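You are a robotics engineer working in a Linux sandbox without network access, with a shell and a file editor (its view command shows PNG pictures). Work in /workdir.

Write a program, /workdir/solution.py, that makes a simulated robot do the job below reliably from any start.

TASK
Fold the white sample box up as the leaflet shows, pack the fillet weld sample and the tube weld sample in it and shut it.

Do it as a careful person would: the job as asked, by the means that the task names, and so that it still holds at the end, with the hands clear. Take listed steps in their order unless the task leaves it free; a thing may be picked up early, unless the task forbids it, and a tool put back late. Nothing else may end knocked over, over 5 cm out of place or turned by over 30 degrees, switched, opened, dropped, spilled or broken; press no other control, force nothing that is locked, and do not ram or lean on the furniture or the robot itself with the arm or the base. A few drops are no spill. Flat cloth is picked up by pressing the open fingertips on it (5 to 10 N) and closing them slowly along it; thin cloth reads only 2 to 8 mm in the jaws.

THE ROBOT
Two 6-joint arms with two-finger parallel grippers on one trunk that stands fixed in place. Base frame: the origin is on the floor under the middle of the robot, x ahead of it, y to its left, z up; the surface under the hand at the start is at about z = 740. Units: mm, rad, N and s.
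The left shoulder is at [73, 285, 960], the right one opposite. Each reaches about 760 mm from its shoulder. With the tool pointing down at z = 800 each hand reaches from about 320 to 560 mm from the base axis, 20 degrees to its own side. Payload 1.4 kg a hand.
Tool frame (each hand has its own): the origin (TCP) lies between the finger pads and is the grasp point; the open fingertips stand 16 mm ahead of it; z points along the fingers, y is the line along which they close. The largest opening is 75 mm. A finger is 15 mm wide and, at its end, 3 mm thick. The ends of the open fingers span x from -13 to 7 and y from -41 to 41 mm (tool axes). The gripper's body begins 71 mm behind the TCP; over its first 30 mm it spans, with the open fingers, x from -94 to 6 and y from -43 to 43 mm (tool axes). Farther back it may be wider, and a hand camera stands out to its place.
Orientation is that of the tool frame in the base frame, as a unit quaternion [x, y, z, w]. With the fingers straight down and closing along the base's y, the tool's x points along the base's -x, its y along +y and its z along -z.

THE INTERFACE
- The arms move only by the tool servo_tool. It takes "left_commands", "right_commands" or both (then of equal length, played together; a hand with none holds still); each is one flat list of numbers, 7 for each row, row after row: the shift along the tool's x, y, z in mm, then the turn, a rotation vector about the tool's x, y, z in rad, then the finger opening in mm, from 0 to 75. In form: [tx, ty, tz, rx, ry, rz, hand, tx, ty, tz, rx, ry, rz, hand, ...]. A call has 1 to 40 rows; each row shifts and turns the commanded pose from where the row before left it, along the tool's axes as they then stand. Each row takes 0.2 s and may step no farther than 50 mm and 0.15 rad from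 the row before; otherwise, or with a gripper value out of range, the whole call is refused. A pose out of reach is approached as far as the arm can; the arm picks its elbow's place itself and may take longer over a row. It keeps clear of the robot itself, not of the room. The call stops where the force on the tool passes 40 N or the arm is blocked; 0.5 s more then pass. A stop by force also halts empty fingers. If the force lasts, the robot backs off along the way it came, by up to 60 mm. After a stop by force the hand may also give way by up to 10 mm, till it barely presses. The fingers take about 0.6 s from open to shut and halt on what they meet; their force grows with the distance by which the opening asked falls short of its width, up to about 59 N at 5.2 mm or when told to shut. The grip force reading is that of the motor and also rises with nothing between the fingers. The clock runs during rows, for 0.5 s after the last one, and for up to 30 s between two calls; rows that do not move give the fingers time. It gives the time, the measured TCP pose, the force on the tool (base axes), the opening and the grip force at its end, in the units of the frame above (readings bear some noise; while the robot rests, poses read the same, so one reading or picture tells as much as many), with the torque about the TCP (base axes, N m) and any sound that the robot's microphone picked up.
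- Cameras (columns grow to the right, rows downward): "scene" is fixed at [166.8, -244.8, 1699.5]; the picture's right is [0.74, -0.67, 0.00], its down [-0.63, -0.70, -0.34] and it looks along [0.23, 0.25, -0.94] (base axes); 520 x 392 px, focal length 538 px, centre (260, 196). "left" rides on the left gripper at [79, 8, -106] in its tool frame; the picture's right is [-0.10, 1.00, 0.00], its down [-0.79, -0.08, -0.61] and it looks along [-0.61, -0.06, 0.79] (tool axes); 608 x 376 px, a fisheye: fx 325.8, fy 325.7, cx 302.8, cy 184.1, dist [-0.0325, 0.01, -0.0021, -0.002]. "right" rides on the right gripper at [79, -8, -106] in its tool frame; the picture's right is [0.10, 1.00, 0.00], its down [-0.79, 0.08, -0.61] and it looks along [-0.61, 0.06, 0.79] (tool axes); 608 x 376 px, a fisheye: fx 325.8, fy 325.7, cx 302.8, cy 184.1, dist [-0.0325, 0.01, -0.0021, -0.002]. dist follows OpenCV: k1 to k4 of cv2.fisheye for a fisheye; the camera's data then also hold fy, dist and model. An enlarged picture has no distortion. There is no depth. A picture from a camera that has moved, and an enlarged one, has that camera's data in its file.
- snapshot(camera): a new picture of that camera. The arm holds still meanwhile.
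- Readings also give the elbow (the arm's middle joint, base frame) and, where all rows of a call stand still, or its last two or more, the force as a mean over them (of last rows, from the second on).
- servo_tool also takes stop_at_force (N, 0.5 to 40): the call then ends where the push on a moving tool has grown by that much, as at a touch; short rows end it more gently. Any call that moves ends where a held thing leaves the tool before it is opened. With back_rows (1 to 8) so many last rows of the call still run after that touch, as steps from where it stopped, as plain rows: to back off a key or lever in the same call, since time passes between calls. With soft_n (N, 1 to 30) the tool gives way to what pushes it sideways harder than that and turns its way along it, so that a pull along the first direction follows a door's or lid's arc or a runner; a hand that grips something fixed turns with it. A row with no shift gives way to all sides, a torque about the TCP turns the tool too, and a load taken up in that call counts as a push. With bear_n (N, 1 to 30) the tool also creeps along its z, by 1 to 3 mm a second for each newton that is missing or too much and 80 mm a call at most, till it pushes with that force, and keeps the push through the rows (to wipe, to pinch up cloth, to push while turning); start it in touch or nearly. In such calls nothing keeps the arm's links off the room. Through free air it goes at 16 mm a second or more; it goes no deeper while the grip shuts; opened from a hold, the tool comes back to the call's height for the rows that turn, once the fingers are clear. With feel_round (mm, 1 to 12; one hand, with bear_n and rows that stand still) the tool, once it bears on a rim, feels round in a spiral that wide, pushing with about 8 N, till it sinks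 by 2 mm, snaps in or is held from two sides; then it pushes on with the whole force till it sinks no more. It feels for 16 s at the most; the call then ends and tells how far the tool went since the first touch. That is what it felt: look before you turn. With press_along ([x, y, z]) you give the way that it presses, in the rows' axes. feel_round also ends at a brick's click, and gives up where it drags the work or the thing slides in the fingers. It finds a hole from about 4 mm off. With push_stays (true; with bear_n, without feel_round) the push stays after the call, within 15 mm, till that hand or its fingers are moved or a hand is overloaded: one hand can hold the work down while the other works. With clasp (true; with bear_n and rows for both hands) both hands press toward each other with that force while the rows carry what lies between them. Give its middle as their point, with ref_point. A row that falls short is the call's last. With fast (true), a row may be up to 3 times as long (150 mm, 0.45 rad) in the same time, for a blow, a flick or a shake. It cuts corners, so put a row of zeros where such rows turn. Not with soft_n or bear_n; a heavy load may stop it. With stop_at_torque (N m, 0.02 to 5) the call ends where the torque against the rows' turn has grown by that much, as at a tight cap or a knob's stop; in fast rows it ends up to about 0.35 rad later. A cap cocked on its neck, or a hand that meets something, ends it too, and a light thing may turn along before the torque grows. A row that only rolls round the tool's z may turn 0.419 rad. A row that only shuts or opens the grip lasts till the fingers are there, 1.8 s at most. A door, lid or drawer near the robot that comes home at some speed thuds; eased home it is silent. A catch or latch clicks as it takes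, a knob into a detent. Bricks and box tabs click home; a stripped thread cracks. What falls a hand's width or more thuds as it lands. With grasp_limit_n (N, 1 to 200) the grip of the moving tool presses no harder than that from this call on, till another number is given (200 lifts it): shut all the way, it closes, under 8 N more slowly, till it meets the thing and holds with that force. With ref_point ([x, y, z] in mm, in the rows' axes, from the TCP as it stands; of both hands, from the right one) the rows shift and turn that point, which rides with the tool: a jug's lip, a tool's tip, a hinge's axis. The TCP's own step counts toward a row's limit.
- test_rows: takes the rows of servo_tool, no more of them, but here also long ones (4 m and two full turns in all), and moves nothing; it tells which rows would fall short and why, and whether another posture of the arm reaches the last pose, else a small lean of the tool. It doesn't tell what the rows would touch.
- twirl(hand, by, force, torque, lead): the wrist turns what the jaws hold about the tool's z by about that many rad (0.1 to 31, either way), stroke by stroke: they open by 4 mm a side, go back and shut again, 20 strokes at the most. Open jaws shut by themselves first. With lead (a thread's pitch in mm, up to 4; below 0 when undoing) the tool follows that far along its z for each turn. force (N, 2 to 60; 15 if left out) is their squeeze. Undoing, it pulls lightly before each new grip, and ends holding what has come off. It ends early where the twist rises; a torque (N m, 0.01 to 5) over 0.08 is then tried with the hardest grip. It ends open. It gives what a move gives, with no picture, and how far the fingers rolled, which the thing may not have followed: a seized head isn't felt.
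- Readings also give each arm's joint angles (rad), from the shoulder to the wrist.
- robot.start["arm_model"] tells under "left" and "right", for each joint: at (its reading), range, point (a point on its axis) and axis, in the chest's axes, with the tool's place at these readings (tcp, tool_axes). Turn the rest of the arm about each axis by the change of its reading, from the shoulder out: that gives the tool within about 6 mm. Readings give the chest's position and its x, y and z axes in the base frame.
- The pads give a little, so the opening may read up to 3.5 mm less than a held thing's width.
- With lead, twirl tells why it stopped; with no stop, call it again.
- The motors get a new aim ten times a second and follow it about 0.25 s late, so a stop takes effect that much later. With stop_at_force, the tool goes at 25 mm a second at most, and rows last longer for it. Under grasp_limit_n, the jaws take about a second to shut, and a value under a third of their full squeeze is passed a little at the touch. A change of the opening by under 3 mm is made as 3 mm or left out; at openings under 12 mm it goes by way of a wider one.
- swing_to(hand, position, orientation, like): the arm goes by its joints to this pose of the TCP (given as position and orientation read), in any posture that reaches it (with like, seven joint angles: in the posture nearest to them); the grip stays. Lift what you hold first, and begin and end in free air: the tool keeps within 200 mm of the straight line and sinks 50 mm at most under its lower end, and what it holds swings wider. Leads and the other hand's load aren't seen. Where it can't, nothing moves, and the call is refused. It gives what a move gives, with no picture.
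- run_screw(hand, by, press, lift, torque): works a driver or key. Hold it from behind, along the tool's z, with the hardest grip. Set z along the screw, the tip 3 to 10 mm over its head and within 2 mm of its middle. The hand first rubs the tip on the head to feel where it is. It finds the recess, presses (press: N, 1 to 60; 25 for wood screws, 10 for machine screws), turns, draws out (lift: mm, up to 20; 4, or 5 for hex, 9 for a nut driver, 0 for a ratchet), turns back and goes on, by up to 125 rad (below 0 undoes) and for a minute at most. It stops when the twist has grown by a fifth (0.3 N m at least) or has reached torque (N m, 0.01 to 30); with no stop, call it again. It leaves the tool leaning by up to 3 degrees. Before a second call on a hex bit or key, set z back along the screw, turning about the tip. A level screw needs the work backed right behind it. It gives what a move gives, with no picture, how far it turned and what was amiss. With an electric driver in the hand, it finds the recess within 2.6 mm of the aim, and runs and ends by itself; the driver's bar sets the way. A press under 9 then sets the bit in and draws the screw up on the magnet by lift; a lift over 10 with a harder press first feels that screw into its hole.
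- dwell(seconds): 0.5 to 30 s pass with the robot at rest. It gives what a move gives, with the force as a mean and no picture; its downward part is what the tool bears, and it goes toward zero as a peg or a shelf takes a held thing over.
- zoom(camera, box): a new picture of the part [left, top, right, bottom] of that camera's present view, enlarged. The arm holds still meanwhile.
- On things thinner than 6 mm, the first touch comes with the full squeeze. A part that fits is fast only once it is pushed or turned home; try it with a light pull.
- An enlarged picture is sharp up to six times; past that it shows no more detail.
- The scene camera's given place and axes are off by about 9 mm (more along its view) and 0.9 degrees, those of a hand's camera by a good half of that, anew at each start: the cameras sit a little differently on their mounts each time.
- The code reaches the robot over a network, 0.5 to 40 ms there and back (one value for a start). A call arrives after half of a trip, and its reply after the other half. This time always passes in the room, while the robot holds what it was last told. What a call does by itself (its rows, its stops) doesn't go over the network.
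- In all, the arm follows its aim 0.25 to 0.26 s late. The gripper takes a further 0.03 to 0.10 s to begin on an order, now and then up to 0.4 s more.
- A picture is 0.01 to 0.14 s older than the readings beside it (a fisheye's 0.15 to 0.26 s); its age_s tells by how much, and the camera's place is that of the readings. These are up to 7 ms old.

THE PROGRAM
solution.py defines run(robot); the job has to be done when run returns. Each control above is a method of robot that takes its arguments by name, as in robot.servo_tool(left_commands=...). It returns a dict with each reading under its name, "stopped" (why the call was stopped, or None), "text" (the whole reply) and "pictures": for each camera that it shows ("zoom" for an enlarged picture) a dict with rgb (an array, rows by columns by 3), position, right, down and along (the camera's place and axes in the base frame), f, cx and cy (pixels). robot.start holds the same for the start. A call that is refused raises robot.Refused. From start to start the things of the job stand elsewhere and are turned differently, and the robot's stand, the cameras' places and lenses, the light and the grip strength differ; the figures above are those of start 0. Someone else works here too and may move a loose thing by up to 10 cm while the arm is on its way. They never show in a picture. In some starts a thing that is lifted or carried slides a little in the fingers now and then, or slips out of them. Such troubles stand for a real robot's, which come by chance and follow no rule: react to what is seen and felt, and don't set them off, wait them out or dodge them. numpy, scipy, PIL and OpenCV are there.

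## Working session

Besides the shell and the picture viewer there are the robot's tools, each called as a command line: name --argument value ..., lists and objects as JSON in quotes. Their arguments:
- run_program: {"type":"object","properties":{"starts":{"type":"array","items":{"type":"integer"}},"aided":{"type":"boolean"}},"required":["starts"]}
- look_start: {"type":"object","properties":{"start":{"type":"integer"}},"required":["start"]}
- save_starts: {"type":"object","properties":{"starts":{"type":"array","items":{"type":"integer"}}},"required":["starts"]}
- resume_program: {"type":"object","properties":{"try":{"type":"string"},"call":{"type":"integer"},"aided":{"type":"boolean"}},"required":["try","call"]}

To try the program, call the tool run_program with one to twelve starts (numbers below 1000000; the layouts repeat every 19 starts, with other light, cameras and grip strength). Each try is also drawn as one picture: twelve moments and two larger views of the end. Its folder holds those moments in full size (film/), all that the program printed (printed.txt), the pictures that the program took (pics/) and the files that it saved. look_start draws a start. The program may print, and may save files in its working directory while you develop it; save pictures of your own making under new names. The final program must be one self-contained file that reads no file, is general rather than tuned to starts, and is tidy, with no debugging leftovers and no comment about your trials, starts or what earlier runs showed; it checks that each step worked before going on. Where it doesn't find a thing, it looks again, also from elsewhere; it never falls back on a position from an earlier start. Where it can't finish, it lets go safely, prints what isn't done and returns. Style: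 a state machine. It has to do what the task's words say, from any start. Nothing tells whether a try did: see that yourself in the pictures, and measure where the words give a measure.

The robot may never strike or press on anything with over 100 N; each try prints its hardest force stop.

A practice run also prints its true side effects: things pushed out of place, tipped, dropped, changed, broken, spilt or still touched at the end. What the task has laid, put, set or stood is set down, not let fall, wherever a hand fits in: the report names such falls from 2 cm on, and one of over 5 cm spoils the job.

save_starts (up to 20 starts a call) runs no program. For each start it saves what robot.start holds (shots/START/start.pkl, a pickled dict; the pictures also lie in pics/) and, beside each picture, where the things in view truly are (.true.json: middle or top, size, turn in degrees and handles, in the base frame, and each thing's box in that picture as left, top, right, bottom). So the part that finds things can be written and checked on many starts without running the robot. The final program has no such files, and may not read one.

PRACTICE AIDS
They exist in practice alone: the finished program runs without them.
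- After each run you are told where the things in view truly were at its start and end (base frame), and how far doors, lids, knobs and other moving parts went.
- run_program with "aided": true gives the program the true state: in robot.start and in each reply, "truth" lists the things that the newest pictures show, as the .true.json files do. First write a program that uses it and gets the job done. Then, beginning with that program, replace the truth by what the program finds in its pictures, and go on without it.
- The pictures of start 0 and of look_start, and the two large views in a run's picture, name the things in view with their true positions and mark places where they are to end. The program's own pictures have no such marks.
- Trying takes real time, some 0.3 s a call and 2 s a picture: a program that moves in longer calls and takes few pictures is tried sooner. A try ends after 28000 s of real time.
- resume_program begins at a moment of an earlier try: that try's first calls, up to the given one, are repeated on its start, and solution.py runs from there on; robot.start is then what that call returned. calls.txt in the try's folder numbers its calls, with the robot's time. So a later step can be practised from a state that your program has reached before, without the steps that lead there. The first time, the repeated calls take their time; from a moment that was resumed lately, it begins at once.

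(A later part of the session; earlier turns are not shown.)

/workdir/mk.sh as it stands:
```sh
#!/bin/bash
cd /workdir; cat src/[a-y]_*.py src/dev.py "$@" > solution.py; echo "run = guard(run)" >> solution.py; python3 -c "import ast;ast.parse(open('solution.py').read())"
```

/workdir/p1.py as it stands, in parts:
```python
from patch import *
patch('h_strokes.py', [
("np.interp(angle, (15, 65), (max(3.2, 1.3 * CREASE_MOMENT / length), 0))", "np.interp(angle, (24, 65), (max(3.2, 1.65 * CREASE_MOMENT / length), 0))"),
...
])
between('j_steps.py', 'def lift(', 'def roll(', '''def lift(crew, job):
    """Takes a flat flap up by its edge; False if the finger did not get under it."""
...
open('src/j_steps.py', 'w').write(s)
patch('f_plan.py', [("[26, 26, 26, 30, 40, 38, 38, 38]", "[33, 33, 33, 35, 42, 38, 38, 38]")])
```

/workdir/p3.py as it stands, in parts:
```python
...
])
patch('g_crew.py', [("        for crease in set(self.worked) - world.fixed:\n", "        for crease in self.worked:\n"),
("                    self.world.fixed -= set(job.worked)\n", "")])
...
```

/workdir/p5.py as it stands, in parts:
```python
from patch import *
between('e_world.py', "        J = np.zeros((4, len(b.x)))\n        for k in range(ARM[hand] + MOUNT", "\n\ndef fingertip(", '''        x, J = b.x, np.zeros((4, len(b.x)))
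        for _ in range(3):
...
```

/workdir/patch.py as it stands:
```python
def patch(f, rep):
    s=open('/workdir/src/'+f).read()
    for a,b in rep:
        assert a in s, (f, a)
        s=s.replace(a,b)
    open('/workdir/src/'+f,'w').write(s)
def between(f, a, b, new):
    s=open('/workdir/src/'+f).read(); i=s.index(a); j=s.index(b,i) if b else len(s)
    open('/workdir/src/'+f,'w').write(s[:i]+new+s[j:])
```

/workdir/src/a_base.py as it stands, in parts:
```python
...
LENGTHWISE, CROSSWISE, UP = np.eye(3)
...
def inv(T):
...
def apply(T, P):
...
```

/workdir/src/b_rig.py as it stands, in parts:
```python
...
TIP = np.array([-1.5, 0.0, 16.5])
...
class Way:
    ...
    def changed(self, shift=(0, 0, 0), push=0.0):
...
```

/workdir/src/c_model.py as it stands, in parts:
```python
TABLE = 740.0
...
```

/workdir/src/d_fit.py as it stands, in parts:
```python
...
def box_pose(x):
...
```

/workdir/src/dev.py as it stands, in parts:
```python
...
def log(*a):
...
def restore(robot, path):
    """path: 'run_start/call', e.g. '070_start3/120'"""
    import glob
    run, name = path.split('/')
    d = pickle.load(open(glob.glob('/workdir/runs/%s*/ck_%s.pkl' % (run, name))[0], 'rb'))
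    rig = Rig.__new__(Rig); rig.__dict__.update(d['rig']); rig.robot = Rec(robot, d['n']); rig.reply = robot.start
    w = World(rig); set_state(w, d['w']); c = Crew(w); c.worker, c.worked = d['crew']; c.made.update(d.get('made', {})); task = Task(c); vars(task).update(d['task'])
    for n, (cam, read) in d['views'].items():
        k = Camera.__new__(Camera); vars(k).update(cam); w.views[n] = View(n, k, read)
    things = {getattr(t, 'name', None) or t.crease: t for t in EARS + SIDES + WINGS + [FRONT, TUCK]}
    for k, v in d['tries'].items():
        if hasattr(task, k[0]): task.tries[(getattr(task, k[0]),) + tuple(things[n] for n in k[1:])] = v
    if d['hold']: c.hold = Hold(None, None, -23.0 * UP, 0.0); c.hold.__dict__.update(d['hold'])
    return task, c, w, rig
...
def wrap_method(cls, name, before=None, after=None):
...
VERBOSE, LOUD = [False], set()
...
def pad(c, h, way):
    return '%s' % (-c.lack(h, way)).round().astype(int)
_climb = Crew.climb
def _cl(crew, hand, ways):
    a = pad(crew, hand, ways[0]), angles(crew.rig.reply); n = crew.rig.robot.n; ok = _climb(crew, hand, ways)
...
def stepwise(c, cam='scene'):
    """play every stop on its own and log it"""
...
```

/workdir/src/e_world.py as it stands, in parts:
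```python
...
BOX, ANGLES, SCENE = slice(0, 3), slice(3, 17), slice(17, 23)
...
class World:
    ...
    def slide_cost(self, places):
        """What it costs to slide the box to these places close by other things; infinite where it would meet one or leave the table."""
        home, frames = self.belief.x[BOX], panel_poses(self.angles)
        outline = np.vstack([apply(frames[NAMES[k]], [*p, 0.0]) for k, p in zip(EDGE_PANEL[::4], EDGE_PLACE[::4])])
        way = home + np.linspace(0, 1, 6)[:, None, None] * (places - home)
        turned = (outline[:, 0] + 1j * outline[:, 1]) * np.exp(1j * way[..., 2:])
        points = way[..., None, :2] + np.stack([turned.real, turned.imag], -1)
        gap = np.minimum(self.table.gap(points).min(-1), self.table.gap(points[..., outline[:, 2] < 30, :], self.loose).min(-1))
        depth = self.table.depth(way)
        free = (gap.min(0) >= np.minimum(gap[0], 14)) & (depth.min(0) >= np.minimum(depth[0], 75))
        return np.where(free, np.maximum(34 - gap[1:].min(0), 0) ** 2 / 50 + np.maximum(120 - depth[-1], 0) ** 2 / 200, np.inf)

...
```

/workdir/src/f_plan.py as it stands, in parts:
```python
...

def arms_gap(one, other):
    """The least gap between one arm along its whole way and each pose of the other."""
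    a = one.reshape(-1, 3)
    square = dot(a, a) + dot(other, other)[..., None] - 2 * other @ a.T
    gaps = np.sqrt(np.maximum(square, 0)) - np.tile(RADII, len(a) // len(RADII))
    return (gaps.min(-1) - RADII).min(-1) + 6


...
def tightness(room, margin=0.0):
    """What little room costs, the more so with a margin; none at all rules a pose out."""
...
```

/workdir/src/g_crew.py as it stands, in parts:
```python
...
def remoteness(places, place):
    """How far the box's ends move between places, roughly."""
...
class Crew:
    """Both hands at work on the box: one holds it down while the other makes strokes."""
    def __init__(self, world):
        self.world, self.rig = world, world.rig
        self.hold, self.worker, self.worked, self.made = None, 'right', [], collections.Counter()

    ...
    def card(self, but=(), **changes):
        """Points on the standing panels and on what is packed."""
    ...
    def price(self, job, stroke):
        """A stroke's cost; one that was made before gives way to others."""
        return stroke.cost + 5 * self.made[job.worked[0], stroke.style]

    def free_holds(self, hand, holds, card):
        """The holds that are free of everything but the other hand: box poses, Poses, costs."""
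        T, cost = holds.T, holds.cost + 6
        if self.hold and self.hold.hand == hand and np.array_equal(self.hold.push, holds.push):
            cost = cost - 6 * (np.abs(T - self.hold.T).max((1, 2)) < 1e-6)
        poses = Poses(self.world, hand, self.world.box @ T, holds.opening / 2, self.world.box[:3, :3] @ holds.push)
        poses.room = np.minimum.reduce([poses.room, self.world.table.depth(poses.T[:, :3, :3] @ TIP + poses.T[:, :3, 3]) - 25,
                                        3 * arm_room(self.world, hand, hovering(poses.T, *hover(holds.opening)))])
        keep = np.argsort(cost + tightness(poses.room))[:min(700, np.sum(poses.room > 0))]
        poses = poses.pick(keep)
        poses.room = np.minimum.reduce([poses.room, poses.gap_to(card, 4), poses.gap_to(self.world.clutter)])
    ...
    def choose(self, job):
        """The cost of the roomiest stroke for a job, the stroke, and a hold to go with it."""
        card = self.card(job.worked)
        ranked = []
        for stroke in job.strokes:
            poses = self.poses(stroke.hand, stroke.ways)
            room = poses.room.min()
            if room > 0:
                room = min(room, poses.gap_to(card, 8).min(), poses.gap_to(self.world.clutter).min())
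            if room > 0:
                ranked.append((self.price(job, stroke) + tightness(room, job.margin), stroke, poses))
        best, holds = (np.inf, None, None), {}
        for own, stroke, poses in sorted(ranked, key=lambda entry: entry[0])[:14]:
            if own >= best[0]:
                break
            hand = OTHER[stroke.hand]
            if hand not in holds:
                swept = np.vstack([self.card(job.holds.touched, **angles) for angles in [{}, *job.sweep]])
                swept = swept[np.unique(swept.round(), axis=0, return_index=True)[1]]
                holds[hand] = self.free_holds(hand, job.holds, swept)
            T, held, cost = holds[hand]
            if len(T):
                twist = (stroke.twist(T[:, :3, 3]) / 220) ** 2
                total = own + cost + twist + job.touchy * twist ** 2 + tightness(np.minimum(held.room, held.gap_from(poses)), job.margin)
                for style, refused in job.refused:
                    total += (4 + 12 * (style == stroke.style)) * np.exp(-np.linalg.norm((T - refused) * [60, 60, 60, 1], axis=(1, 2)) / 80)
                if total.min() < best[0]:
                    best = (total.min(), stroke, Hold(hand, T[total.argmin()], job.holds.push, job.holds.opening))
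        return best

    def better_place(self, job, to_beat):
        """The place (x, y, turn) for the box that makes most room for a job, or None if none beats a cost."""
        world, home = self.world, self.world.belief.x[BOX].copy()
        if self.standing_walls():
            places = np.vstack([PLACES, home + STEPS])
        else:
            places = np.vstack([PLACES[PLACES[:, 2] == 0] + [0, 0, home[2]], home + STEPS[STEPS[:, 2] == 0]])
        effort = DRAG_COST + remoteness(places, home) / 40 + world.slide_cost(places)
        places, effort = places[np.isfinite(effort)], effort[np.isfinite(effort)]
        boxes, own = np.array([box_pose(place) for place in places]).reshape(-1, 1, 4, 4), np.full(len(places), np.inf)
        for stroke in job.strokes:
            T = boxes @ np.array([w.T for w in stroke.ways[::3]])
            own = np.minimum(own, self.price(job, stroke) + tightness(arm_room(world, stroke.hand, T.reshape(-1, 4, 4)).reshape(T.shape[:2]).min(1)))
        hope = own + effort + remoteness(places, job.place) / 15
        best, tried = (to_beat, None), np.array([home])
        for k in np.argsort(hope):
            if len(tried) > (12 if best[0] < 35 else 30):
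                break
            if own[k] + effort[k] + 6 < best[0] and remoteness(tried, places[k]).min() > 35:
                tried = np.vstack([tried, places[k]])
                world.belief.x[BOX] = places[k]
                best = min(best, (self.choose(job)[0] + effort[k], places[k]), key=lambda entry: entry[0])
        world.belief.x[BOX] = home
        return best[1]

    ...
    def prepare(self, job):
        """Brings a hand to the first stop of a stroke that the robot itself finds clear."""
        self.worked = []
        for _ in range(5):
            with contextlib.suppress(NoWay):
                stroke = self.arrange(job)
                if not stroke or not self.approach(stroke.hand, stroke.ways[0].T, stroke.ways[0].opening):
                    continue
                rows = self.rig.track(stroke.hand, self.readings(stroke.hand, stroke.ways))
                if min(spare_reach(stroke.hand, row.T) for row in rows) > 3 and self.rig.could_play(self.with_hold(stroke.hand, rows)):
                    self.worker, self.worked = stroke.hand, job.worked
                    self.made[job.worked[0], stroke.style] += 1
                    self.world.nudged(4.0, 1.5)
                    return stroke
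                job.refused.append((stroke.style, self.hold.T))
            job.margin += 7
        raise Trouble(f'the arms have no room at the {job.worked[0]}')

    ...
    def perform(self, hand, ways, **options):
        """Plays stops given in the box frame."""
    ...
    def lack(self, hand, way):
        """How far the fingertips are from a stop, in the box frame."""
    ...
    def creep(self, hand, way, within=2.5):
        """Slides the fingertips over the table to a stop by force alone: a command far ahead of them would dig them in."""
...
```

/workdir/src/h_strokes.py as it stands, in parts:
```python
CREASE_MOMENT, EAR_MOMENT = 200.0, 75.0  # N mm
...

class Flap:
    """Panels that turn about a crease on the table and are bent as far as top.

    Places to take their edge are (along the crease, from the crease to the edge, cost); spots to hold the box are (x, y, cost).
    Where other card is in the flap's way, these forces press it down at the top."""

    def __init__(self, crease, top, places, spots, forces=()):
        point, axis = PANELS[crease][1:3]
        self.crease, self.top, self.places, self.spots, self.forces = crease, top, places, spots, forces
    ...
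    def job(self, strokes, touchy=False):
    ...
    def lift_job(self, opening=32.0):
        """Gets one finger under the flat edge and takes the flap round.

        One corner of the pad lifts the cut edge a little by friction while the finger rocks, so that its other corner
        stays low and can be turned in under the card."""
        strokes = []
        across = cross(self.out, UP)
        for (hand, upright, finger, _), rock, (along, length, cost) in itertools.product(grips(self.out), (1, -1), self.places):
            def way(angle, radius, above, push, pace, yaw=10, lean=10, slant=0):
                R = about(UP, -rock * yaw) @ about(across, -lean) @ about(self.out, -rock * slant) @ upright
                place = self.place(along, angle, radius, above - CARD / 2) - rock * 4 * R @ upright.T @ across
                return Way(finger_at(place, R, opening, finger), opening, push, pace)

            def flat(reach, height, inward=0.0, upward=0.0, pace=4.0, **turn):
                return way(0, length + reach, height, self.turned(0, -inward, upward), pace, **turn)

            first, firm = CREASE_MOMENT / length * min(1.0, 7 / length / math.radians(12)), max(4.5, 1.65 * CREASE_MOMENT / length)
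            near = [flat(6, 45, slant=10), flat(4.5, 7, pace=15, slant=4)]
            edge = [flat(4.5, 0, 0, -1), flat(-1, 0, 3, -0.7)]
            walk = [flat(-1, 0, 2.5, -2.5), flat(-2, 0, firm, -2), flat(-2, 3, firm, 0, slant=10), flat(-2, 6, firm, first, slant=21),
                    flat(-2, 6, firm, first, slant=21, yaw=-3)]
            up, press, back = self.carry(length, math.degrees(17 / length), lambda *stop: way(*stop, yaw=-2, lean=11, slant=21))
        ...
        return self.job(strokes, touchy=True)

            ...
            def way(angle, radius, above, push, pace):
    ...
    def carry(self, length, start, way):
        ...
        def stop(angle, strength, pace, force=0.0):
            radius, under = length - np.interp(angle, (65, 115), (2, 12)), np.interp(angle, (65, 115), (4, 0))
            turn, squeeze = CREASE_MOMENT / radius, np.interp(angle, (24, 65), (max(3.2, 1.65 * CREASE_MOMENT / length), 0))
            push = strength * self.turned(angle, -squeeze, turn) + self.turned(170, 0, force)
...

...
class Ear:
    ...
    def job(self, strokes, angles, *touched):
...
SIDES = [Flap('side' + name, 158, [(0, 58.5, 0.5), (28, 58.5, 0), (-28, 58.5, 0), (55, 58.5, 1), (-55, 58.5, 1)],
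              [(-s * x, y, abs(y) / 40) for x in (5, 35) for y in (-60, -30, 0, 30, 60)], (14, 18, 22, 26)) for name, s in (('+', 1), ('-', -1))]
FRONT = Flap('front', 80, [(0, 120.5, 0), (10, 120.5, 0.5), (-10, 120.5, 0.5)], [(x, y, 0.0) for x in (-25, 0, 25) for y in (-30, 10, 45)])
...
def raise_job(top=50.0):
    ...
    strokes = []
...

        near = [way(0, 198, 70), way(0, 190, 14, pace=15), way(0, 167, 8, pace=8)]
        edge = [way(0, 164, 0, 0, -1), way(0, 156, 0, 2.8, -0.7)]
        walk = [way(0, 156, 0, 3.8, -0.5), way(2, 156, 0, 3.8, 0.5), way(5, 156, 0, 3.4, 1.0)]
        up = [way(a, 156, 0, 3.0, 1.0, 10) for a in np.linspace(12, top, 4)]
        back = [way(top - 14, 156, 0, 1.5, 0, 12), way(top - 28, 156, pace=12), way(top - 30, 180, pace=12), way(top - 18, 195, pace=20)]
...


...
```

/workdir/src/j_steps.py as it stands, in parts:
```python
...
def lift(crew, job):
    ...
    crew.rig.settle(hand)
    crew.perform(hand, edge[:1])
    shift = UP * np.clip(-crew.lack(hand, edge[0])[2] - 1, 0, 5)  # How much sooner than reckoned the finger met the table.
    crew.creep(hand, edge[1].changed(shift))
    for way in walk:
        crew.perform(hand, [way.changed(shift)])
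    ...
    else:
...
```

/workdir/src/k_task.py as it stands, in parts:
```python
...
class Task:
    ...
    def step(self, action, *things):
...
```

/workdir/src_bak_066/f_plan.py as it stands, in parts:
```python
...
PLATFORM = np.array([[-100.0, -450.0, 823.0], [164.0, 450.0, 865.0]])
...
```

```bash
cd /workdir && grep -n "PLATFORM" src/*.py | head -3; grep -n "\.made\|self.price" src/*.py; python3 - <<'E'
from patch import *
patch('f_plan.py', [('''def arms_gap(one, other):''', '''def platform_gap(points):
    """How far ahead of the robot's platform the card is that stands too high to pass under it."""
    return np.where(points[..., 2] > TABLE + 25, points[..., 0] - PLATFORM[1, 0], np.inf).min(-1)


def arms_gap(one, other):''')])
patch('g_crew.py', [('''self.made = None, 'right', [], collections.Counter()''', '''self.made = None, 'right', [], collections.defaultdict(list)'''),
('''        """A stroke's cost; one that was made before gives way to others."""
        return stroke.cost + 5 * self.made[job.worked[0], stroke.style]
''', '''        """A stroke's cost; one that was made before gives way to others."""
        return stroke.cost + 5 * sum(style == stroke.style for style, _ in self.made[job.worked[0]])

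    def swept(self, job):
        """Points that the card passes in a job, in the box frame."""
        points = np.vstack([self.card(job.holds.touched, **angles) for angles in [{}, *job.sweep]])
        return apply(inv(self.world.box), points[np.unique(points.round(), axis=0, return_index=True)[1]])

    def place_cost(self, job, places, swept):
        """What it costs to do a job with the box at these places: near the robot's platform, or where it was tried time and again."""
        tried = sum(remoteness(places, place) < 45 for _, place in self.made[job.worked[0]])
        return 6 * np.maximum(tried - 1, 0) + np.array([tightness(platform_gap(apply(box_pose(place), swept)) + 5) for place in places])
'''),
('''        card = self.card(job.worked)
        ranked = []
        for stroke in job.strokes:''', '''        card, swept = self.card(job.worked), self.swept(job)
        ranked, here = [], self.place_cost(job, self.world.belief.x[None, BOX], swept)[0]
        for stroke in job.strokes:'''),
('''ranked.append((self.price(job, stroke) + tightness''', '''ranked.append((here + self.price(job, stroke) + tightness'''),
('''                swept = np.vstack([self.card(job.holds.touched, **angles) for angles in [{}, *job.sweep]])
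                swept = swept[np.unique(swept.round(), axis=0, return_index=True)[1]]
                holds[hand] = self.free_holds(hand, job.holds, swept)
''', '''                holds[hand] = self.free_holds(hand, job.holds, apply(self.world.box, swept))
'''),
('''        hope = own + effort''', '''        own += self.place_cost(job, places, self.swept(job)[::5])
        hope = own + effort'''),
('''self.made[job.worked[0], stroke.style] += 1''', '''self.made[job.worked[0]].append((stroke.style, self.world.belief.x[BOX].copy()))''')])
patch('e_world.py', [('''        depth = self.table.depth(way)
''', '''        gap = np.minimum(gap, np.where(outline[:, 2] > 25, points[..., 0] - PLATFORM[1, 0] + 14, np.inf).min(-1))
        depth = self.table.depth(way)
''')])
patch('dev.py', [("c.made.update(d.get('made', {}))", "c.made.update({k: v for k, v in d.get('made', {}).items() if isinstance(k, str)})")])
E
grep -n -B3 -A3 "PLATFORM = " src/*.py
cat > exp21.py <<'E'


def run(robot):
    task, c, w, rig = restore(robot, '111_start35/269')
    LOUD.add('all')
    stepwise(c, 'right')
    task.step(task.fold, FRONT)
E
./mk.sh exp21.py
```

```text
src/d_fit.py:7:PLATFORM = np.array([[-100.0, -450.0, 823.0], [164.0, 450.0, 865.0]])
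src/d_fit.py:96:    half = (PLATFORM[1] - PLATFORM[0]) / [2, 12, 2]
src/d_fit.py:97:    return [CUBE * half + PLATFORM.mean(0) + (0, half[1] * k, 0) for k in range(-5, 6, 2)]
src/dev.py:85:    d = dict(n=rig.robot.n, rig={k: v for k, v in rig.__dict__.items() if k not in ('robot', 'reply')}, hold=c.hold and vars(c.hold), crew=(c.worker, c.worked), made=c.made, w=state_of(w),
src/dev.py:94:    w = World(rig); set_state(w, d['w']); c = Crew(w); c.worker, c.worked = d['crew']; c.made.update(d.get('made', {})); task = Task(c); vars(task).update(d['task'])
src/g_crew.py:173:        self.hold, self.worker, self.worked, self.made = None, 'right', [], collections.Counter()
src/g_crew.py:191:        return stroke.cost + 5 * self.made[job.worked[0], stroke.style]
src/g_crew.py:219:                ranked.append((self.price(job, stroke) + tightness(room, job.margin), stroke, poses))
src/g_crew.py:251:            own = np.minimum(own, self.price(job, stroke) + tightness(arm_room(world, stroke.hand, T.reshape(-1, 4, 4)).reshape(T.shape[:2]).min(1)))
src/g_crew.py:536:                    self.made[job.worked[0], stroke.style] += 1
src/d_fit.py-4-CREASES = NAMES[1:]
src/d_fit.py-5-SLOTS = [[(s * 24.0, -77.0), (s * 24.0, -72.4), (s * 60.8, -72.4), (s * 60.8, -77.0)] for s in (1, -1)]
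src/d_fit.py-6-TABS = [(-59.0, -26.0), (26.0, 59.0)]
src/d_fit.py:7:PLATFORM = np.array([[-100.0, -450.0, 823.0], [164.0, 450.0, 865.0]])
src/d_fit.py-8-WOOD_TONE = -0.56
src/d_fit.py-9-CUBE = np.array(list(itertools.product((-1.0, 1.0), repeat=3)))
src/d_fit.py-10-
```

resume_program --try "runs/111_start35" --call 269 --aided true

```text
start 35: the program ran to its end; ended at 545 s after 38 calls; force stops 0; side effects: sample box is still touched; picture: runs/112_start35/film.png
truly, at the start (base frame, mm): white sample box middle [273.0, 34.0, 741.0], turned 1.0 degrees; fillet weld sample middle [423.0, -137.0, 749.0], turned 90.0 degrees; white sample box inside top [273.0, 35.0, 743.0], turned 1.0 degrees; tube weld sample middle [556.0, -212.0, 751.0], turned 86.0 degrees; white sample box inner wall middle [276.0, -142.0, 741.0], turned to -0.0 degrees (shut 90.0, open 0.0); white sample box wall top middle [276.0, -110.0, 741.0], turned to -0.0 degrees (shut 90.0, open 0.0); white sample box right front ear middle [381.0, -72.0, 741.0], turned to -0.0 degrees (shut 90.0, open 0.0); white sample box back wall middle [271.0, 144.0, 741.0], turned to -0.0 degrees (shut 90.0, open 0.0); white sample box left side middle [168.0, 32.0, 741.0], turned to -0.0 degrees (shut 90.0, open 0.0); white sample box front wall middle [275.0, -77.0, 741.0], turned to -0.0 degrees (shut 90.0, open 0.0); white sample box left back ear middle [166.0, 139.0, 741.0], turned to 0.0 degrees (shut 90.0, open 0.0); white sample box right side middle [379.0, 35.0, 741.0], turned to -0.0 degrees (shut 90.0, open 0.0); white sample box right back ear middle [377.0, 143.0, 741.0], turned to 0.0 degrees (shut 90.0, open 0.0); white sample box lid middle [270.0, 250.0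, 741.0], turned to 0.0 degrees (shut 90.0, open 0.0); white sample box left front ear middle [170.0, -76.0, 741.0], turned to -0.0 degrees (shut 90.0, open 0.0); white sample box left lid wing middle [175.0, 252.0, 741.0], turned to 0.0 degrees (shut 90.0, open 0.0)
truly, at the end (base frame, mm): white sample box middle [384.0, 146.0, 741.0], turned -35.0 degrees; fillet weld sample middle [423.0, -137.0, 749.0], turned 90.0 degrees; white sample box inside top [385.0, 148.0, 743.0], turned -35.0 degrees; tube weld sample middle [556.0, -212.0, 751.0], turned 86.0 degrees; white sample box left side middle [320.0, 192.0, 771.0], turned to 84.7 degrees (shut 90.0, open 0.0); white sample box left back ear middle [388.0, 238.0, 773.0], turned to 92.8 degrees (shut 90.0, open 0.0); white sample box right side middle [452.0, 99.0, 770.0], turned to 78.9 degrees (shut 90.0, open 0.0); white sample box right back ear middle [472.0, 178.0, 776.0], turned to 93.2 degrees (shut 90.0, open 0.0); white sample box left front ear middle [299.0, 111.0, 773.0], turned to 90.5 degrees (shut 90.0, open 0.0); white sample box inner wall middle [284.0, 3.0, 742.0], turned to -0.1 degrees (shut 90.0, open 0.0); white sample box back wall middle [448.0, 237.0, 742.0], turned to 0.0 degrees (shut 90.0, open 0.0); white sample box right front ear middle [384.0, 53.0, 776.0], turned to 93.4 degrees (shut 90.0, open 0.0); white sample box wall top middle [302.0, 29.0, 742.0], turned to -0.1 degrees (shut 90.0, open 0.0); white sample box front wall middle [321.0, 56.0, 742.0], turned to 0.1 degrees (shut 90.0, open 0.0); white sample box lid middle [509.0, 323.0, 742.0], turned to -0.0 degrees (shut 90.0, open 0.0); white sample box left lid wing middle [434.0, 380.0, 742.0], turned to 0.1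 degrees (shut 90.0, open 0.0)
truly, parts that move: white sample box inner wall turns from 90 (shut) to 0 (open) degrees: -0 at the start, -0.1 to 2.3 on the way, -0.1 at the end; white sample box wall top turns from 90 (shut) to 0 (open) degrees: -0 at the start, -0.3 to 2.6 on the way, -0.1 at the end; white sample box right front ear turns from 90 (shut) to 0 (open) degrees: -0 at the start, -17.4 to 172 on the way, 93.4 at the end; white sample box back wall turns from 90 (shut) to 0 (open) degrees: -0 at the start, -0.3 to 0.5 on the way, 0 at the end; white sample box left side turns from 90 (shut) to 0 (open) degrees: -0 at the start, -0 to 160.4 on the way, 84.7 at the end; white sample box front wall turns from 90 (shut) to 0 (open) degrees: -0 at the start, -0 to 3.4 on the way, 0.1 at the end; white sample box left back ear turns from 90 (shut) to 0 (open) degrees: 0 at the start, -71.4 to 172 on the way, 92.8 at the end; white sample box right side turns from 90 (shut) to 0 (open) degrees: -0 at the start, -0 to 142.6 on the way, 78.9 at the end
```

```bash
cd /workdir && cut -c1-200 runs/112_start35/log.txt | head -60
```

```text
STATE 269 t0 cpu0 fold front
  look 275 l 0.91/291 err [12 -1  0] 
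  look 280 r 0.89/161 err [12  1  0] 
 job 281 r z[  0   2 -10] x[-10   2   0] hold [ 0 10] z[  3   0 -10] 
   sees S+=79 S-=85 be+=93 be-=93 fe+=93 fe-=90 box=384,146,741,-35,0
   . r [  18 -195   44] off [ 2 -2 -3] push [0. 0. 0.] 
   . r [  17 -194    7] off [ 0 -2 -2] push [0. 0. 0.] 
   . r [  18 -193    3] off [ 1 -1  1] push [ 0.  0. -1.] 
   . r [  18 -191    4] off [1 0 1] push [ 0.  3. -1.] 
   . r [  18 -187    4] off [1 3 2] push [ 0.  4. -1.] 
   . r [  18 -187    3] off [ 2 -1  1] push [ 0.  2. -2.] 
   . r [  18 -186    4] off [ 1 -1  1] push [ 0.  4. -2.] 
   . r [  19 -186    5] off [ 3 -1  1] push [0. 4. 0.] F=1
   . r [  19 -186    6] off [ 2 -1 -1] push [0. 4. 0.] 
   . r [  13 -187    7] off [ 1 -4  0] push [0. 4. 0.] T=1
   . r [  14 -187   15] off [ 1 -4  1] push [0. 3. 1.] F=3 T=3 I=2
   . r [  19 -162   46] off [ 5 16  4] push [0. 4. 0.] F=0 T=-0 I=-0
   . r [  18 -154   66] off [ 4 10 -1] push [ 0.  2. -2.] 
   . r [  16 -143   85] off [ 2  2 -3] push [ 0.  1. -1.] 
   under: [ 0 -1  1]  | rise 3 [ 2  2 -3]  
   . r [  16 -109  109] off [ 3 10  4] push [0. 2. 1.] 
   . r [ 16 -81 117] off [ 3 10  4] push [0. 2. 0.] 
   . r [ 16 -77 117] off [ 3 10  3] push [0. 2. 0.] 
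   top [ 3 10  3]  
   . r [  12 -111  109] off [-1  4  3] push [0. 1. 0.] 
   . r [  14 -138   91] off [1 2 0] push [0. 1. 0.] 
   . r [  13 -160   68] off [ 0  1 -1] push [0. 0. 0.] 
   . r [  13 -177   42] off [ 0 -2 -1] push [0. 0. 0.] 
   . r [  12 -187   51] off [-1 -3  0] push [0. 0. 0.] 
   . r [  13 -184   87] off [0 0 1] push [0. 0. 0.] 
```

```bash
cd /workdir && python3 - <<'E'
from patch import *
patch('h_strokes.py', [('''first, firm = CREASE_MOMENT / length * min(1.0, 7 / length / math.radians(12)), max(4.5, 1.65 * CREASE_MOMENT / length)''',
 '''first, firm = CREASE_MOMENT / length * min(1.0, 7 / length / math.radians(12)), edge_squeeze(length)'''),
 ('''(max(3.2, 1.65 * CREASE_MOMENT / length), 0))''', '''(edge_squeeze(length), 0))'''),
 ('''class Flap:''', '''def edge_squeeze(length):
    """The push on a flap's edge at which friction takes it up against its crease."""
    return max(4.5, 1.65 * CREASE_MOMENT / length)


class Flap:''')])
E
./mk.sh exp21.py
```

```text
(no output)
```

resume_program --try "runs/111_start35" --call 269 --aided true

```text
start 35: the program ran to its end; ended at 545 s after 38 calls; force stops 0; side effects: sample box is still touched; picture: runs/113_start35/film.png
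truly, at the start (base frame, mm): white sample box middle [273.0, 34.0, 741.0], turned 1.0 degrees; fillet weld sample middle [423.0, -137.0, 749.0], turned 90.0 degrees; white sample box inside top [273.0, 35.0, 743.0], turned 1.0 degrees; tube weld sample middle [556.0, -212.0, 751.0], turned 86.0 degrees; white sample box inner wall middle [276.0, -142.0, 741.0], turned to -0.0 degrees (shut 90.0, open 0.0); white sample box wall top middle [276.0, -110.0, 741.0], turned to -0.0 degrees (shut 90.0, open 0.0); white sample box right front ear middle [381.0, -72.0, 741.0], turned to -0.0 degrees (shut 90.0, open 0.0); white sample box back wall middle [271.0, 144.0, 741.0], turned to -0.0 degrees (shut 90.0, open 0.0); white sample box left side middle [168.0, 32.0, 741.0], turned to -0.0 degrees (shut 90.0, open 0.0); white sample box front wall middle [275.0, -77.0, 741.0], turned to -0.0 degrees (shut 90.0, open 0.0); white sample box left back ear middle [166.0, 139.0, 741.0], turned to 0.0 degrees (shut 90.0, open 0.0); white sample box right side middle [379.0, 35.0, 741.0], turned to -0.0 degrees (shut 90.0, open 0.0); white sample box right back ear middle [377.0, 143.0, 741.0], turned to 0.0 degrees (shut 90.0, open 0.0); white sample box lid middle [270.0, 250.0, 741.0], turned to 0.0 degrees (shut 90.0, open 0.0); white sample box left front ear middle [170.0, -76.0, 741.0], turned to -0.0 degrees (shut 90.0, open 0.0); white sample box left lid wing middle [175.0, 252.0, 741.0], turned to 0.0 degrees (shut 90.0, open 0.0)
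truly, at the end (base frame, mm): white sample box middle [385.0, 146.0, 741.0], turned -35.0 degrees; fillet weld sample middle [423.0, -137.0, 749.0], turned 90.0 degrees; white sample box inside top [386.0, 148.0, 743.0], turned -35.0 degrees; tube weld sample middle [556.0, -212.0, 751.0], turned 86.0 degrees; white sample box inner wall middle [289.0, 11.0, 783.0], turned to 0.5 degrees (shut 90.0, open 0.0); white sample box left side middle [320.0, 192.0, 771.0], turned to 84.7 degrees (shut 90.0, open 0.0); white sample box left back ear middle [388.0, 238.0, 773.0], turned to 92.8 degrees (shut 90.0, open 0.0); white sample box wall top middle [306.0, 35.0, 769.0], turned to 0.3 degrees (shut 90.0, open 0.0); white sample box right side middle [452.0, 99.0, 770.0], turned to 78.9 degrees (shut 90.0, open 0.0); white sample box right back ear middle [472.0, 178.0, 776.0], turned to 93.2 degrees (shut 90.0, open 0.0); white sample box left front ear middle [299.0, 112.0, 773.0], turned to 90.5 degrees (shut 90.0, open 0.0); white sample box back wall middle [448.0, 237.0, 742.0], turned to 0.0 degrees (shut 90.0, open 0.0); white sample box right front ear middle [384.0, 53.0, 776.0], turned to 93.4 degrees (shut 90.0, open 0.0); white sample box front wall middle [322.0, 58.0, 754.0], turned to 26.1 degrees (shut 90.0, open 0.0); white sample box lid middle [509.0, 323.0, 742.0], turned to -0.0 degrees (shut 90.0, open 0.0); white sample box left lid wing middle [434.0, 380.0, 742.0], turned to 0.1 degrees (shut 90.0, open 0.0)
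truly, parts that move: white sample box inner wall turns from 90 (shut) to 0 (open) degrees: -0 at the start, -0 to 11.6 on the way, 0.5 at the end; white sample box wall top turns from 90 (shut) to 0 (open) degrees: -0 at the start, -0.2 to 12.6 on the way, 0.3 at the end; white sample box right front ear turns from 90 (shut) to 0 (open) degrees: -0 at the start, -0 to 93.4 on the way, 93.4 at the end; white sample box back wall turns from 90 (shut) to 0 (open) degrees: -0 at the start, -0 to -0 on the way, 0 at the end; white sample box left side turns from 90 (shut) to 0 (open) degrees: -0 at the start, -0 to 84.7 on the way, 84.7 at the end; white sample box front wall turns from 90 (shut) to 0 (open) degrees: -0 at the start, -0 to 75 on the way, 26.1 at the end; white sample box left back ear turns from 90 (shut) to 0 (open) degrees: 0 at the start, 0 to 92.8 on the way, 92.8 at the end; white sample box right side turns from 90 (shut) to 0 (open) degrees: -0 at the start, -0 to 78.9 on the way, 78.9 at the end
```

```bash
cd /workdir && cut -c1-200 runs/113_start35/log.txt | head -60 | tail -n +12
```

```text
   . r [  18 -186    4] off [ 1 -1  1] push [ 0.  4. -2.] 
   . r [  19 -185    5] off [3 0 0] push [0. 4. 0.] F=1
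   . r [  19 -185    6] off [ 2  0 -1] push [0. 4. 0.] 
   . r [  13 -187    7] off [ 0 -3  0] push [0. 4. 0.] 
   . r [  14 -186   14] off [ 1 -3  0] push [0. 5. 1.] F=3 T=3 I=2
   . r [  14 -178   42] off [0 0 0] push [ 0.  5. -0.] F=9 T=10 I=9
   . r [  13 -165   68] off [-1 -1  1] push [ 0.  4. -1.] F=20 T=13 I=12
   . r [  13 -148   89] off [ 0 -4  0] push [ 0.  2. -0.] F=34
   under: [ 0 -1  0]  | rise 3 [ 0 -4  0]  
   . r [  13 -120  110] off [ 0 -2  5] push [0. 2. 1.] F=51
   . r [ 13 -89 116] off [0 2 3] push [0. 2. 0.] F=72 T=8 I=7
   . r [ 13 -84 117] off [0 3 3] push [0. 2. 0.] F=75
   top [0 3 3]  
   . r [  12 -115  107] off [-1  1  1] push [0. 1. 0.] F=62 T=5 I=5
   . r [  13 -140   91] off [0 1 0] push [ 0.  1. -0.] F=50 T=3 I=3
   . r [  13 -160   69] off [0 1 1] push [ 0.  1. -0.] F=38 T=2 I=2
   . r [  13 -177   44] off [ 0 -1  0] push [0. 0. 0.] F=27 T=1
   . r [  12 -186   50] off [-1 -2 -1] push [0. 0. 0.] I=0
   . r [  13 -184   87] off [0 0 1] push [0. 0. 0.] 
```

```bash
cd /workdir && python3 t63.py 101,106,111 raise | cut -c1-150; cat > exp21.py <<'E'


def run(robot):
    task, c, w, rig = restore(robot, '111_start42/35')
    LOUD.add('all')
    stepwise(c, 'left')
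    task.step(task.fold_side, SIDES[0])
E
./mk.sh exp21.py
```

```text
*28 597 raise_lid l z[ 0 -6 -8] x[-10 0 0] hold [ 0 -78] z[ 0 5 -8] |  L=3 | rise | top [ 0 -8 1] L=-0 =>  
*29 584 raise_lid l z[ 0 -6 -8] x[-10 0 0] hold [ 0 -78] z[ 3 5 -8] |  L=3 | rise | top [ 2 -7 2] L=-0 =>  
*32 543 raise_lid l z[ 0 -6 -8] x[-10 0 0] hold [ 0 -78] z[-3 5 -8] |  L=3 | rise | top [-1 -8 -2] L=2 =>  
*25 619 raise_lid l z[ 0 -6 -8] x[-10 0 0] hold [ 0 -78] z[ 3 5 -8] |  L=3 | rise | top [-3 -6 -5] L=-0 =>  
*27 664 raise_lid l z[ 0 -6 -8] x[-10 0 0] hold [ 0 -78] z[ 0 5 -8] |  L=3 2,0 | rise | top [ 0 -7 0] L=1 =>  
*31 543 raise_lid l z[ 0 -6 -8] x[-10 0 0] hold [ 0 -78] z[ 0 5 -8] |  L=3 1,0 | rise | top [-3 -5 0] L=0 =>  
*26 572 raise_lid l z[ 0 -6 -8] x[-10 0 0] hold [ 0 -78] z[ 0 5 -8] |  [ 1 -1 2] F=90 L=3 | rise 0 [ 1 -1 2]  top [-1 -7 1] L=-0 =>  
*35 683 raise_lid l z[ 0 -6 -8] x[-10 0 0] hold [ 0 -78] z[ 0 5 -8] |  [ 1 -1 2] L=3 | rise 0 [ 1 -1 2]  top [-2 -7 -3] L=-0 =>  
{'side+': [55, 26], 'side-': [38, 10], 'front': [37, 11], 'wing+': [32, 5], 'wing-': [31, 5], 'flap': [26, 0], 'raise_lid': [34, 8]}
```

resume_program --try "runs/111_start42" --call 35 --aided true

```text
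start 42: the program ran to its end; ended at 83 s after 40 calls; force stops 0; side effects: sample box is still touched; picture: runs/114_start42/film.png
truly, at the start (base frame, mm): white sample box middle [310.0, 110.0, 741.0], turned -33.0 degrees; fillet weld sample middle [454.0, -66.0, 749.0], turned -171.0 degrees; white sample box inside top [311.0, 111.0, 743.0], turned -33.0 degrees; tube weld sample middle [575.0, -176.0, 751.0], turned -52.0 degrees; white sample box left side middle [221.0, 167.0, 741.0], turned to -0.0 degrees (shut 90.0, open 0.0); white sample box back wall middle [369.0, 203.0, 741.0], turned to -0.0 degrees (shut 90.0, open 0.0); white sample box left back ear middle [279.0, 258.0, 741.0], turned to 0.0 degrees (shut 90.0, open 0.0); white sample box right side middle [399.0, 53.0, 741.0], turned to -0.0 degrees (shut 90.0, open 0.0); white sample box front wall middle [250.0, 17.0, 741.0], turned to -0.0 degrees (shut 90.0, open 0.0); white sample box inner wall middle [215.0, -38.0, 741.0], turned to -0.0 degrees (shut 90.0, open 0.0); white sample box wall top middle [233.0, -11.0, 741.0], turned to -0.0 degrees (shut 90.0, open 0.0); white sample box right back ear middle [457.0, 144.0, 741.0], turned to 0.0 degrees (shut 90.0, open 0.0); white sample box left front ear middle [163.0, 76.0, 741.0], turned to -0.0 degrees (shut 90.0, open 0.0); white sample box right front ear middle [341.0, -38.0, 741.0], turned to -0.0 degrees (shut 90.0, open 0.0); white sample box lid middle [426.0, 292.0, 741.0], turned to 0.0 degrees (shut 90.0, open 0.0); white sample box left lid wing middle [349.0, 346.0, 741.0], turned to 0.0 degrees (shut 90.0, open 0.0)
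truly, at the end (base frame, mm): white sample box middle [310.0, 110.0, 741.0], turned -33.0 degrees; fillet weld sample middle [454.0, -66.0, 749.0], turned -171.0 degrees; white sample box inside top [311.0, 112.0, 743.0], turned -33.0 degrees; tube weld sample middle [575.0, -176.0, 751.0], turned -52.0 degrees; white sample box left side middle [221.0, 167.0, 741.0], turned to 0.0 degrees (shut 90.0, open 0.0); white sample box right side middle [375.0, 68.0, 771.0], turned to 86.9 degrees (shut 90.0, open 0.0); white sample box right front ear middle [335.0, -27.0, 770.0], turned to -36.3 degrees (shut 90.0, open 0.0); white sample box back wall middle [369.0, 203.0, 741.0], turned to 0.0 degrees (shut 90.0, open 0.0); white sample box front wall middle [250.0, 17.0, 742.0], turned to -0.0 degrees (shut 90.0, open 0.0); white sample box left back ear middle [279.0, 258.0, 742.0], turned to 0.0 degrees (shut 90.0, open 0.0); white sample box left front ear middle [163.0, 77.0, 742.0], turned to -0.0 degrees (shut 90.0, open 0.0); white sample box wall top middle [232.0, -10.0, 742.0], turned to -0.0 degrees (shut 90.0, open 0.0); white sample box right back ear middle [445.0, 144.0, 770.0], turned to -36.3 degrees (shut 90.0, open 0.0); white sample box inner wall middle [215.0, -37.0, 742.0], turned to -0.0 degrees (shut 90.0, open 0.0); white sample box lid middle [426.0, 292.0, 742.0], turned to -0.0 degrees (shut 90.0, open 0.0); white sample box left lid wing middle [349.0, 346.0, 741.0], turned to 0.0 degrees (shut 90.0, open 0.0)
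truly, parts that move: white sample box left side turns from 90 (shut) to 0 (open) degrees: -0 at the start, -0 to -0 on the way, 0 at the end; white sample box back wall turns from 90 (shut) to 0 (open) degrees: -0 at the start, -0 to -0 on the way, 0 at the end; white sample box left back ear turns from 90 (shut) to 0 (open) degrees: 0 at the start, 0 to 0 on the way, 0 at the end; white sample box right side turns from 90 (shut) to 0 (open) degrees: -0 at the start, -0 to 160.5 on the way, 86.9 at the end; white sample box front wall turns from 90 (shut) to 0 (open) degrees: -0 at the start, -0 to -0 on the way, -0 at the end; white sample box inner wall turns from 90 (shut) to 0 (open) degrees: -0 at the start, -0 to -0 on the way, -0 at the end; white sample box wall top turns from 90 (shut) to 0 (open) degrees: -0 at the start, -0 to -0 on the way, -0 at the end; white sample box right back ear turns from 90 (shut) to 0 (open) degrees: 0 at the start, -75.4 to 0 on the way, -36.3 at the end
```

```bash
cd /workdir && cut -c1-200 runs/114_start42/log.txt | head -24
```

```text
STATE 35 t0 cpu0 fold_side side+
  look 38 l 0.84/158 err [1 4 1] 
  look 43 r 0.51/159 err [0 3 1] 
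 job 44 r z[ -2   0 -10] x[  2 -10   0] hold [-35   0] z[  2  -3 -10] 
   sees box=310,110,741,-33,0
   . r [125 -35  46] off [-1 -1  0] push [0. 0. 0.] 
   . r [124 -34  10] off [-1  0  1] push [0. 0. 0.] 
   . r [126 -30   5] off [2 5 3] push [ 0.  0. -1.] 
   . r [119 -33   6] off [-6  2  2] push [-3.  0. -1.] 
   . r [118 -33   5] off [-1  2  1] push [-2.  0. -2.] 
   . r [117 -34   5] off [-2  0  1] push [-6.  0. -2.] 
   . r [117 -34   7] off [-1  1  1] push [-6.  0.  0.] S+=2
   . r [116 -35   9] off [-2  0  0] push [-6.  0.  2.] S+=6
   . r [115 -31  10] off [-2  0  1] push [-6.  0.  2.] 
   . r [114 -32  14] off [-1 -1 -1] push [-6.  0.  2.] S+=11
   . r [111 -32  24] off [ 2 -1 -4] push [-6.  0.  1.] S+=21
   . r [103 -32  39] off [ 2 -1  0] push [-5.  0.  2.] S+=39
   . r [ 89 -32  53] off [-2 -1  5] push [-5.  0.  2.] S+=59
   under: [ 0  0 -1]  | rise 3 [-2 -1  5]  
   . r [ 81 -31  56] off [2 0 5] push [-3.  0.  1.] S+=69
   . r [ 62 -31  57] off [-3  0  4] push [-4.  0.  0.] S+=89
   . r [ 49 -31  55] off [-4  0  5] push [-4.  0. -1.] S+=105
   . r [ 37 -32  51] off [-5 -1  5] push [-4.  0. -2.] S+=119
   . r [ 26 -32  41] off [-4 -1  4] push [-3.  0. -3.] S+=136 be+=-3 fe+=-3
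```

```bash
cd /workdir && python3 t63.py 111 raise all | cut -c1-170; python3 - <<'E'
from patch import *
patch('h_strokes.py', [('''            near = [flat(6, 45, slant=10), flat(4.5, 7, pace=15, slant=4)]
            edge = [flat(4.5, 0, 0, -1), flat(-1, 0, 3, -0.7)]''', '''            near = [flat(7, 45, slant=10), flat(6.5, 7, pace=15, slant=4)]
            edge = [flat(6.5, 0, 0, -4), flat(6.5, 0, 0, -1), flat(-1, 0, 3, -0.7)]'''),
('''        edge = [way(0, 164, 0, 0, -1), way(0, 156, 0, 2.8, -0.7)]''', '''        edge = [way(0, 164, 0, 0, -4), way(0, 164, 0, 0, -1), way(0, 156, 0, 2.8, -0.7)]'''),
('''way(5, 156, 0, 3.4, 1.0)]
        up = [way(a, 156, 0, 3.0, 1.0, 10) for a in np.linspace(12, top, 4)]''', '''way(5, 156, 0, 3.8, 1.0)]
        up = [way(a, 156, 0, 3.8, 1.0, 8) for a in np.linspace(12, top, 4)]''')])
patch('j_steps.py', [('''    crew.perform(hand, edge[:1])
    shift = UP * np.clip(-crew.lack(hand, edge[0])[2] - 1, 0, 5)  # How much sooner than reckoned the finger met the table.
    crew.creep(hand, edge[1].changed(shift))
''', '''    for way in edge[:2]:
        crew.perform(hand, [way])
    shift = UP * np.clip(-crew.lack(hand, edge[1])[2] - 1, -5, 5)  # How much sooner than reckoned the finger met the table.
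    crew.creep(hand, edge[2].changed(shift))
''')])
patch('dev.py', [('''_climb = Crew.climb
''', '''wrap_method(Crew, 'creep', lambda c, h, way: log('   touch %.1f' % (apply(way.T, TIP)[2] - c.lack(h, way)[2]), 'off', pad(c, h, way)), lambda c, r, h, way: log('   crept', pad(c, h, way)))
_climb = Crew.climb
''')])
E
cat > exp21.py <<'E'


def run(robot):
    task, c, w, rig = restore(robot, '111_start35/683')
    LOUD.add('all')
    stepwise(c, 'left')
    task.step(task.raise_lid)
E
./mk.sh exp21.py
```

```text
24 548 raise_lid l z[ 0 -6 -8] x[-10 0 0] hold [ 0 -78] z[ 0 5 -8] |  [0 0 1] L=3 1,0 | rise 0 [0 0 1]  top [-2 -3 -2] L=18 => L=4 
*26 572 raise_lid l z[ 0 -6 -8] x[-10 0 0] hold [ 0 -78] z[ 0 5 -8] |  [ 1 -1 2] F=90 L=3 | rise 0 [ 1 -1 2]  top [-1 -7 1] L=-0 =>  
26 594 raise_lid l z[ 0 -5 -9] x[-10 0 0] hold [ 0 -78] z[ 0 5 -8] |  [0 0 1] L=3 | rise 0 [0 0 1]  top [ 0 -5 -2] L=24 => L=6  
*35 683 raise_lid l z[ 0 -6 -8] x[-10 0 0] hold [ 0 -78] z[ 0 5 -8] |  [ 1 -1 2] L=3 | rise 0 [ 1 -1 2]  top [-2 -7 -3] L=-0 =>  
35 707 raise_lid l z[ 0 -5 -9] x[-10 0 0] hold [ 0 -78] z[ 0 5 -8] |  [0 0 0] L=3 | rise 0 [0 0 0]  top [-2 -6 -5] L=32 => L=10 
39 509 raise_lid l z[ 0 -6 -8] x[-10 0 0] hold [ 0 -78] z[ 0 5 -8] |  [0 0 0] F=90 L=3 | rise 0 [0 0 0]  top [-2 -3 -5] L=22 => L=6 
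40 544 raise_lid l z[ 0 -6 -8] x[-10 0 0] hold [ 0 -78] z[ 0 5 -8] |  [0 0 3] L=4 | rise 0 [0 0 3]  top [-3 -4 -2] L=19 => B=10 L=5 
41 768 raise_lid l z[ 0 -6 -8] x[-10 0 0] hold [ 0 -78] z[ 0 5 -8] |  [ 0 0 -1] L=3 -1,0 | rise 0 [ 0 0 -1]  top [ 0 -2 -6] L=24 => L=7 
42 559 raise_lid l z[ 0 -6 -8] x[-10 0 0] hold [ 0 -78] z[ 0 5 -8] |  [-1 -1 3] F=90 L=4 | rise 0 [-1 -1 3]  top [-4 -2 -3] L=14 => L=-1 
43 508 raise_lid l z[ 0 -6 -8] x[-10 0 0] hold [ 0 -78] z[ 0 5 -8] |  [0 0 0] L=3 -1,0 | rise 0 [0 0 0]  top [-3 -6 -8] L=36 => L=12 
44 541 raise_lid l z[ 0 -6 -8] x[-10 0 0] hold [ 0 -78] z[ 3 5 -8] |  [0 0 1] L=4 | rise 0 [0 0 1]  top [ 1 -3 -3] L=16 12,0 => L=2 
{'side+': [16, 5], 'side-': [19, 8], 'front': [18, 9], 'wing+': [12, 2], 'wing-': [10, 1], 'flap': [9, 0], 'raise_lid': [11, 2]}
```

resume_program --try "runs/111_start35" --call 683 --aided true

```text
start 35: the program ran to its end; ended at 1229 s after 26 calls; force stops 0; side effects: sb fillet was dropped, not set down; picture: runs/115_start35/film.png
truly, at the start (base frame, mm): white sample box middle [273.0, 34.0, 741.0], turned 1.0 degrees; fillet weld sample middle [423.0, -137.0, 749.0], turned 90.0 degrees; white sample box inside top [273.0, 35.0, 743.0], turned 1.0 degrees; tube weld sample middle [556.0, -212.0, 751.0], turned 86.0 degrees; white sample box inner wall middle [276.0, -142.0, 741.0], turned to -0.0 degrees (shut 90.0, open 0.0); white sample box wall top middle [276.0, -110.0, 741.0], turned to -0.0 degrees (shut 90.0, open 0.0); white sample box right front ear middle [381.0, -72.0, 741.0], turned to -0.0 degrees (shut 90.0, open 0.0); white sample box back wall middle [271.0, 144.0, 741.0], turned to -0.0 degrees (shut 90.0, open 0.0); white sample box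 left side middle [168.0, 32.0, 741.0], turned to -0.0 degrees (shut 90.0, open 0.0); white sample box front wall middle [275.0, -77.0, 741.0], turned to -0.0 degrees (shut 90.0, open 0.0); white sample box left back ear middle [166.0, 139.0, 741.0], turned to 0.0 degrees (shut 90.0, open 0.0); white sample box right side middle [379.0, 35.0, 741.0], turned to -0.0 degrees (shut 90.0, open 0.0); white sample box right back ear middle [377.0, 143.0, 741.0], turned to 0.0 degrees (shut 90.0, open 0.0); white sample box lid middle [270.0, 250.0, 741.0], turned to 0.0 degrees (shut 90.0, open 0.0); white sample box left front ear middle [170.0, -76.0, 741.0], turned to -0.0 degrees (shut 90.0, open 0.0); white sample box left lid wing middle [175.0, 252.0, 741.0], turned to 0.0 degrees (shut 90.0, open 0.0)
truly, at the end (base frame, mm): white sample box middle [272.0, 46.0, 741.0], turned -15.0 degrees; fillet weld sample middle [424.0, -137.0, 749.0], turned 91.0 degrees; white sample box inside top [273.0, 47.0, 743.0], turned -15.0 degrees; tube weld sample middle [556.0, -212.0, 751.0], turned 86.0 degrees; white sample box right front ear middle [297.0, -42.0, 770.0], turned to 89.6 degrees (shut 90.0, open 0.0); white sample box wall top middle [252.0, -30.0, 800.0], turned to 79.5 degrees (shut 90.0, open 0.0); white sample box front wall middle [251.0, -33.0, 771.0], turned to 89.6 degrees (shut 90.0, open 0.0); white sample box inner wall middle [253.0, -26.0, 772.0], turned to 99.6 degrees (shut 90.0, open 0.0); white sample box right side middle [346.0, 26.0, 771.0], turned to 91.3 degrees (shut 90.0, open 0.0); white sample box right back ear middle [337.0, 108.0, 770.0], turned to 93.2 degrees (shut 90.0, open 0.0); white sample box left side middle [198.0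, 66.0, 771.0], turned to 88.6 degrees (shut 90.0, open 0.0); white sample box left back ear middle [247.0, 134.0, 771.0], turned to 88.8 degrees (shut 90.0, open 0.0); white sample box back wall middle [301.0, 153.0, 741.0], turned to 0.0 degrees (shut 90.0, open 0.0); white sample box right lid wing middle [421.0, 234.0, 742.0], turned to 1.3 degrees (shut 90.0, open 0.0); white sample box lid middle [328.0, 255.0, 741.0], turned to -0.0 degrees (shut 90.0, open 0.0); white sample box left lid wing middle [238.0, 282.0, 742.0], turned to 1.3 degrees (shut 90.0, open 0.0)
truly, parts that move: white sample box inner wall turns from 90 (shut) to 0 (open) degrees: -0 at the start, -0.5 to 120 on the way, 99.6 at the end; white sample box wall top turns from 90 (shut) to 0 (open) degrees: -0 at the start, -0.5 to 80.3 on the way, 79.5 at the end; white sample box right front ear turns from 90 (shut) to 0 (open) degrees: -0 at the start, -0 to 99 on the way, 89.6 at the end; white sample box back wall turns from 90 (shut) to 0 (open) degrees: -0 at the start, -0.1 to 6.4 on the way, 0 at the end; white sample box left side turns from 90 (shut) to 0 (open) degrees: -0 at the start, -0 to 88.8 on the way, 88.6 at the end; white sample box front wall turns from 90 (shut) to 0 (open) degrees: -0 at the start, -0 to 91.1 on the way, 89.6 at the end; white sample box left back ear turns from 90 (shut) to 0 (open) degrees: 0 at the start, 0 to 92.8 on the way, 88.8 at the end; white sample box right side turns from 90 (shut) to 0 (open) degrees: -0 at the start, -0 to 91.3 on the way, 91.3 at the end
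```

```bash
cd /workdir && cut -c1-200 runs/115_start35/log.txt | head -34
```

```text
STATE 683 t0 cpu0 raise_lid
  look 689 r FAIL err [ 129 -215   17] be-+4 T+6 I-6 w++90 w-+89 fl+75 
  look 692 r FAIL err [ 129 -215   17] be-+4 T+6 I-6 w++90 w-+89 fl+75 
  look 695 r FAIL err [ 129 -215   17] be-+4 T+6 I-6 w++90 w-+89 fl+75 
  look 698 r FAIL err [ 129 -215   17] be-+4 T+6 I-6 w++90 w-+89 fl+75 
  look 703 l FAIL err [ 129 -215   17] be-+4 T+6 I-6 w++90 w-+89 
  look 706 l FAIL err [ 129 -215   17] be-+4 T+6 I-6 w++90 w-+89 
  look 709 l FAIL err [ 129 -215   17] be-+4 T+6 I-6 w++90 
 TROUBLE 709 the box is not where it was
lf.rig.robot.n, tell(self, s), 'margin %d' % job.margin * (job.margin > 0)); VERBOSE[0] = v
  File "solution.py", line 1837, in prepare
    stroke = self.arrange(job)
  File "solution.py", line 1830, in arrange
    return stroke if self.take_hold(hold) else None
                     ~~~~~~~~~~~~~~^^^^^^
  File "solution.py", line 1765, in take_hold
    if not self.approach(hand, hold.over(), hold.opening):
           ~~~~~~~~~~~~~^^^^^^^^^^^^^^^^^^^^^^^^^^^^^^^^^
  File "solution.py", line 1754, in approach
    self.inspect(hand)
    ~~~~~~~~~~~~^^^^^^
  File "solution.py", line 1744, in inspect
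    raise Trouble('the box is not where it was')
<run_path>.Trouble: the box is not where it was
```

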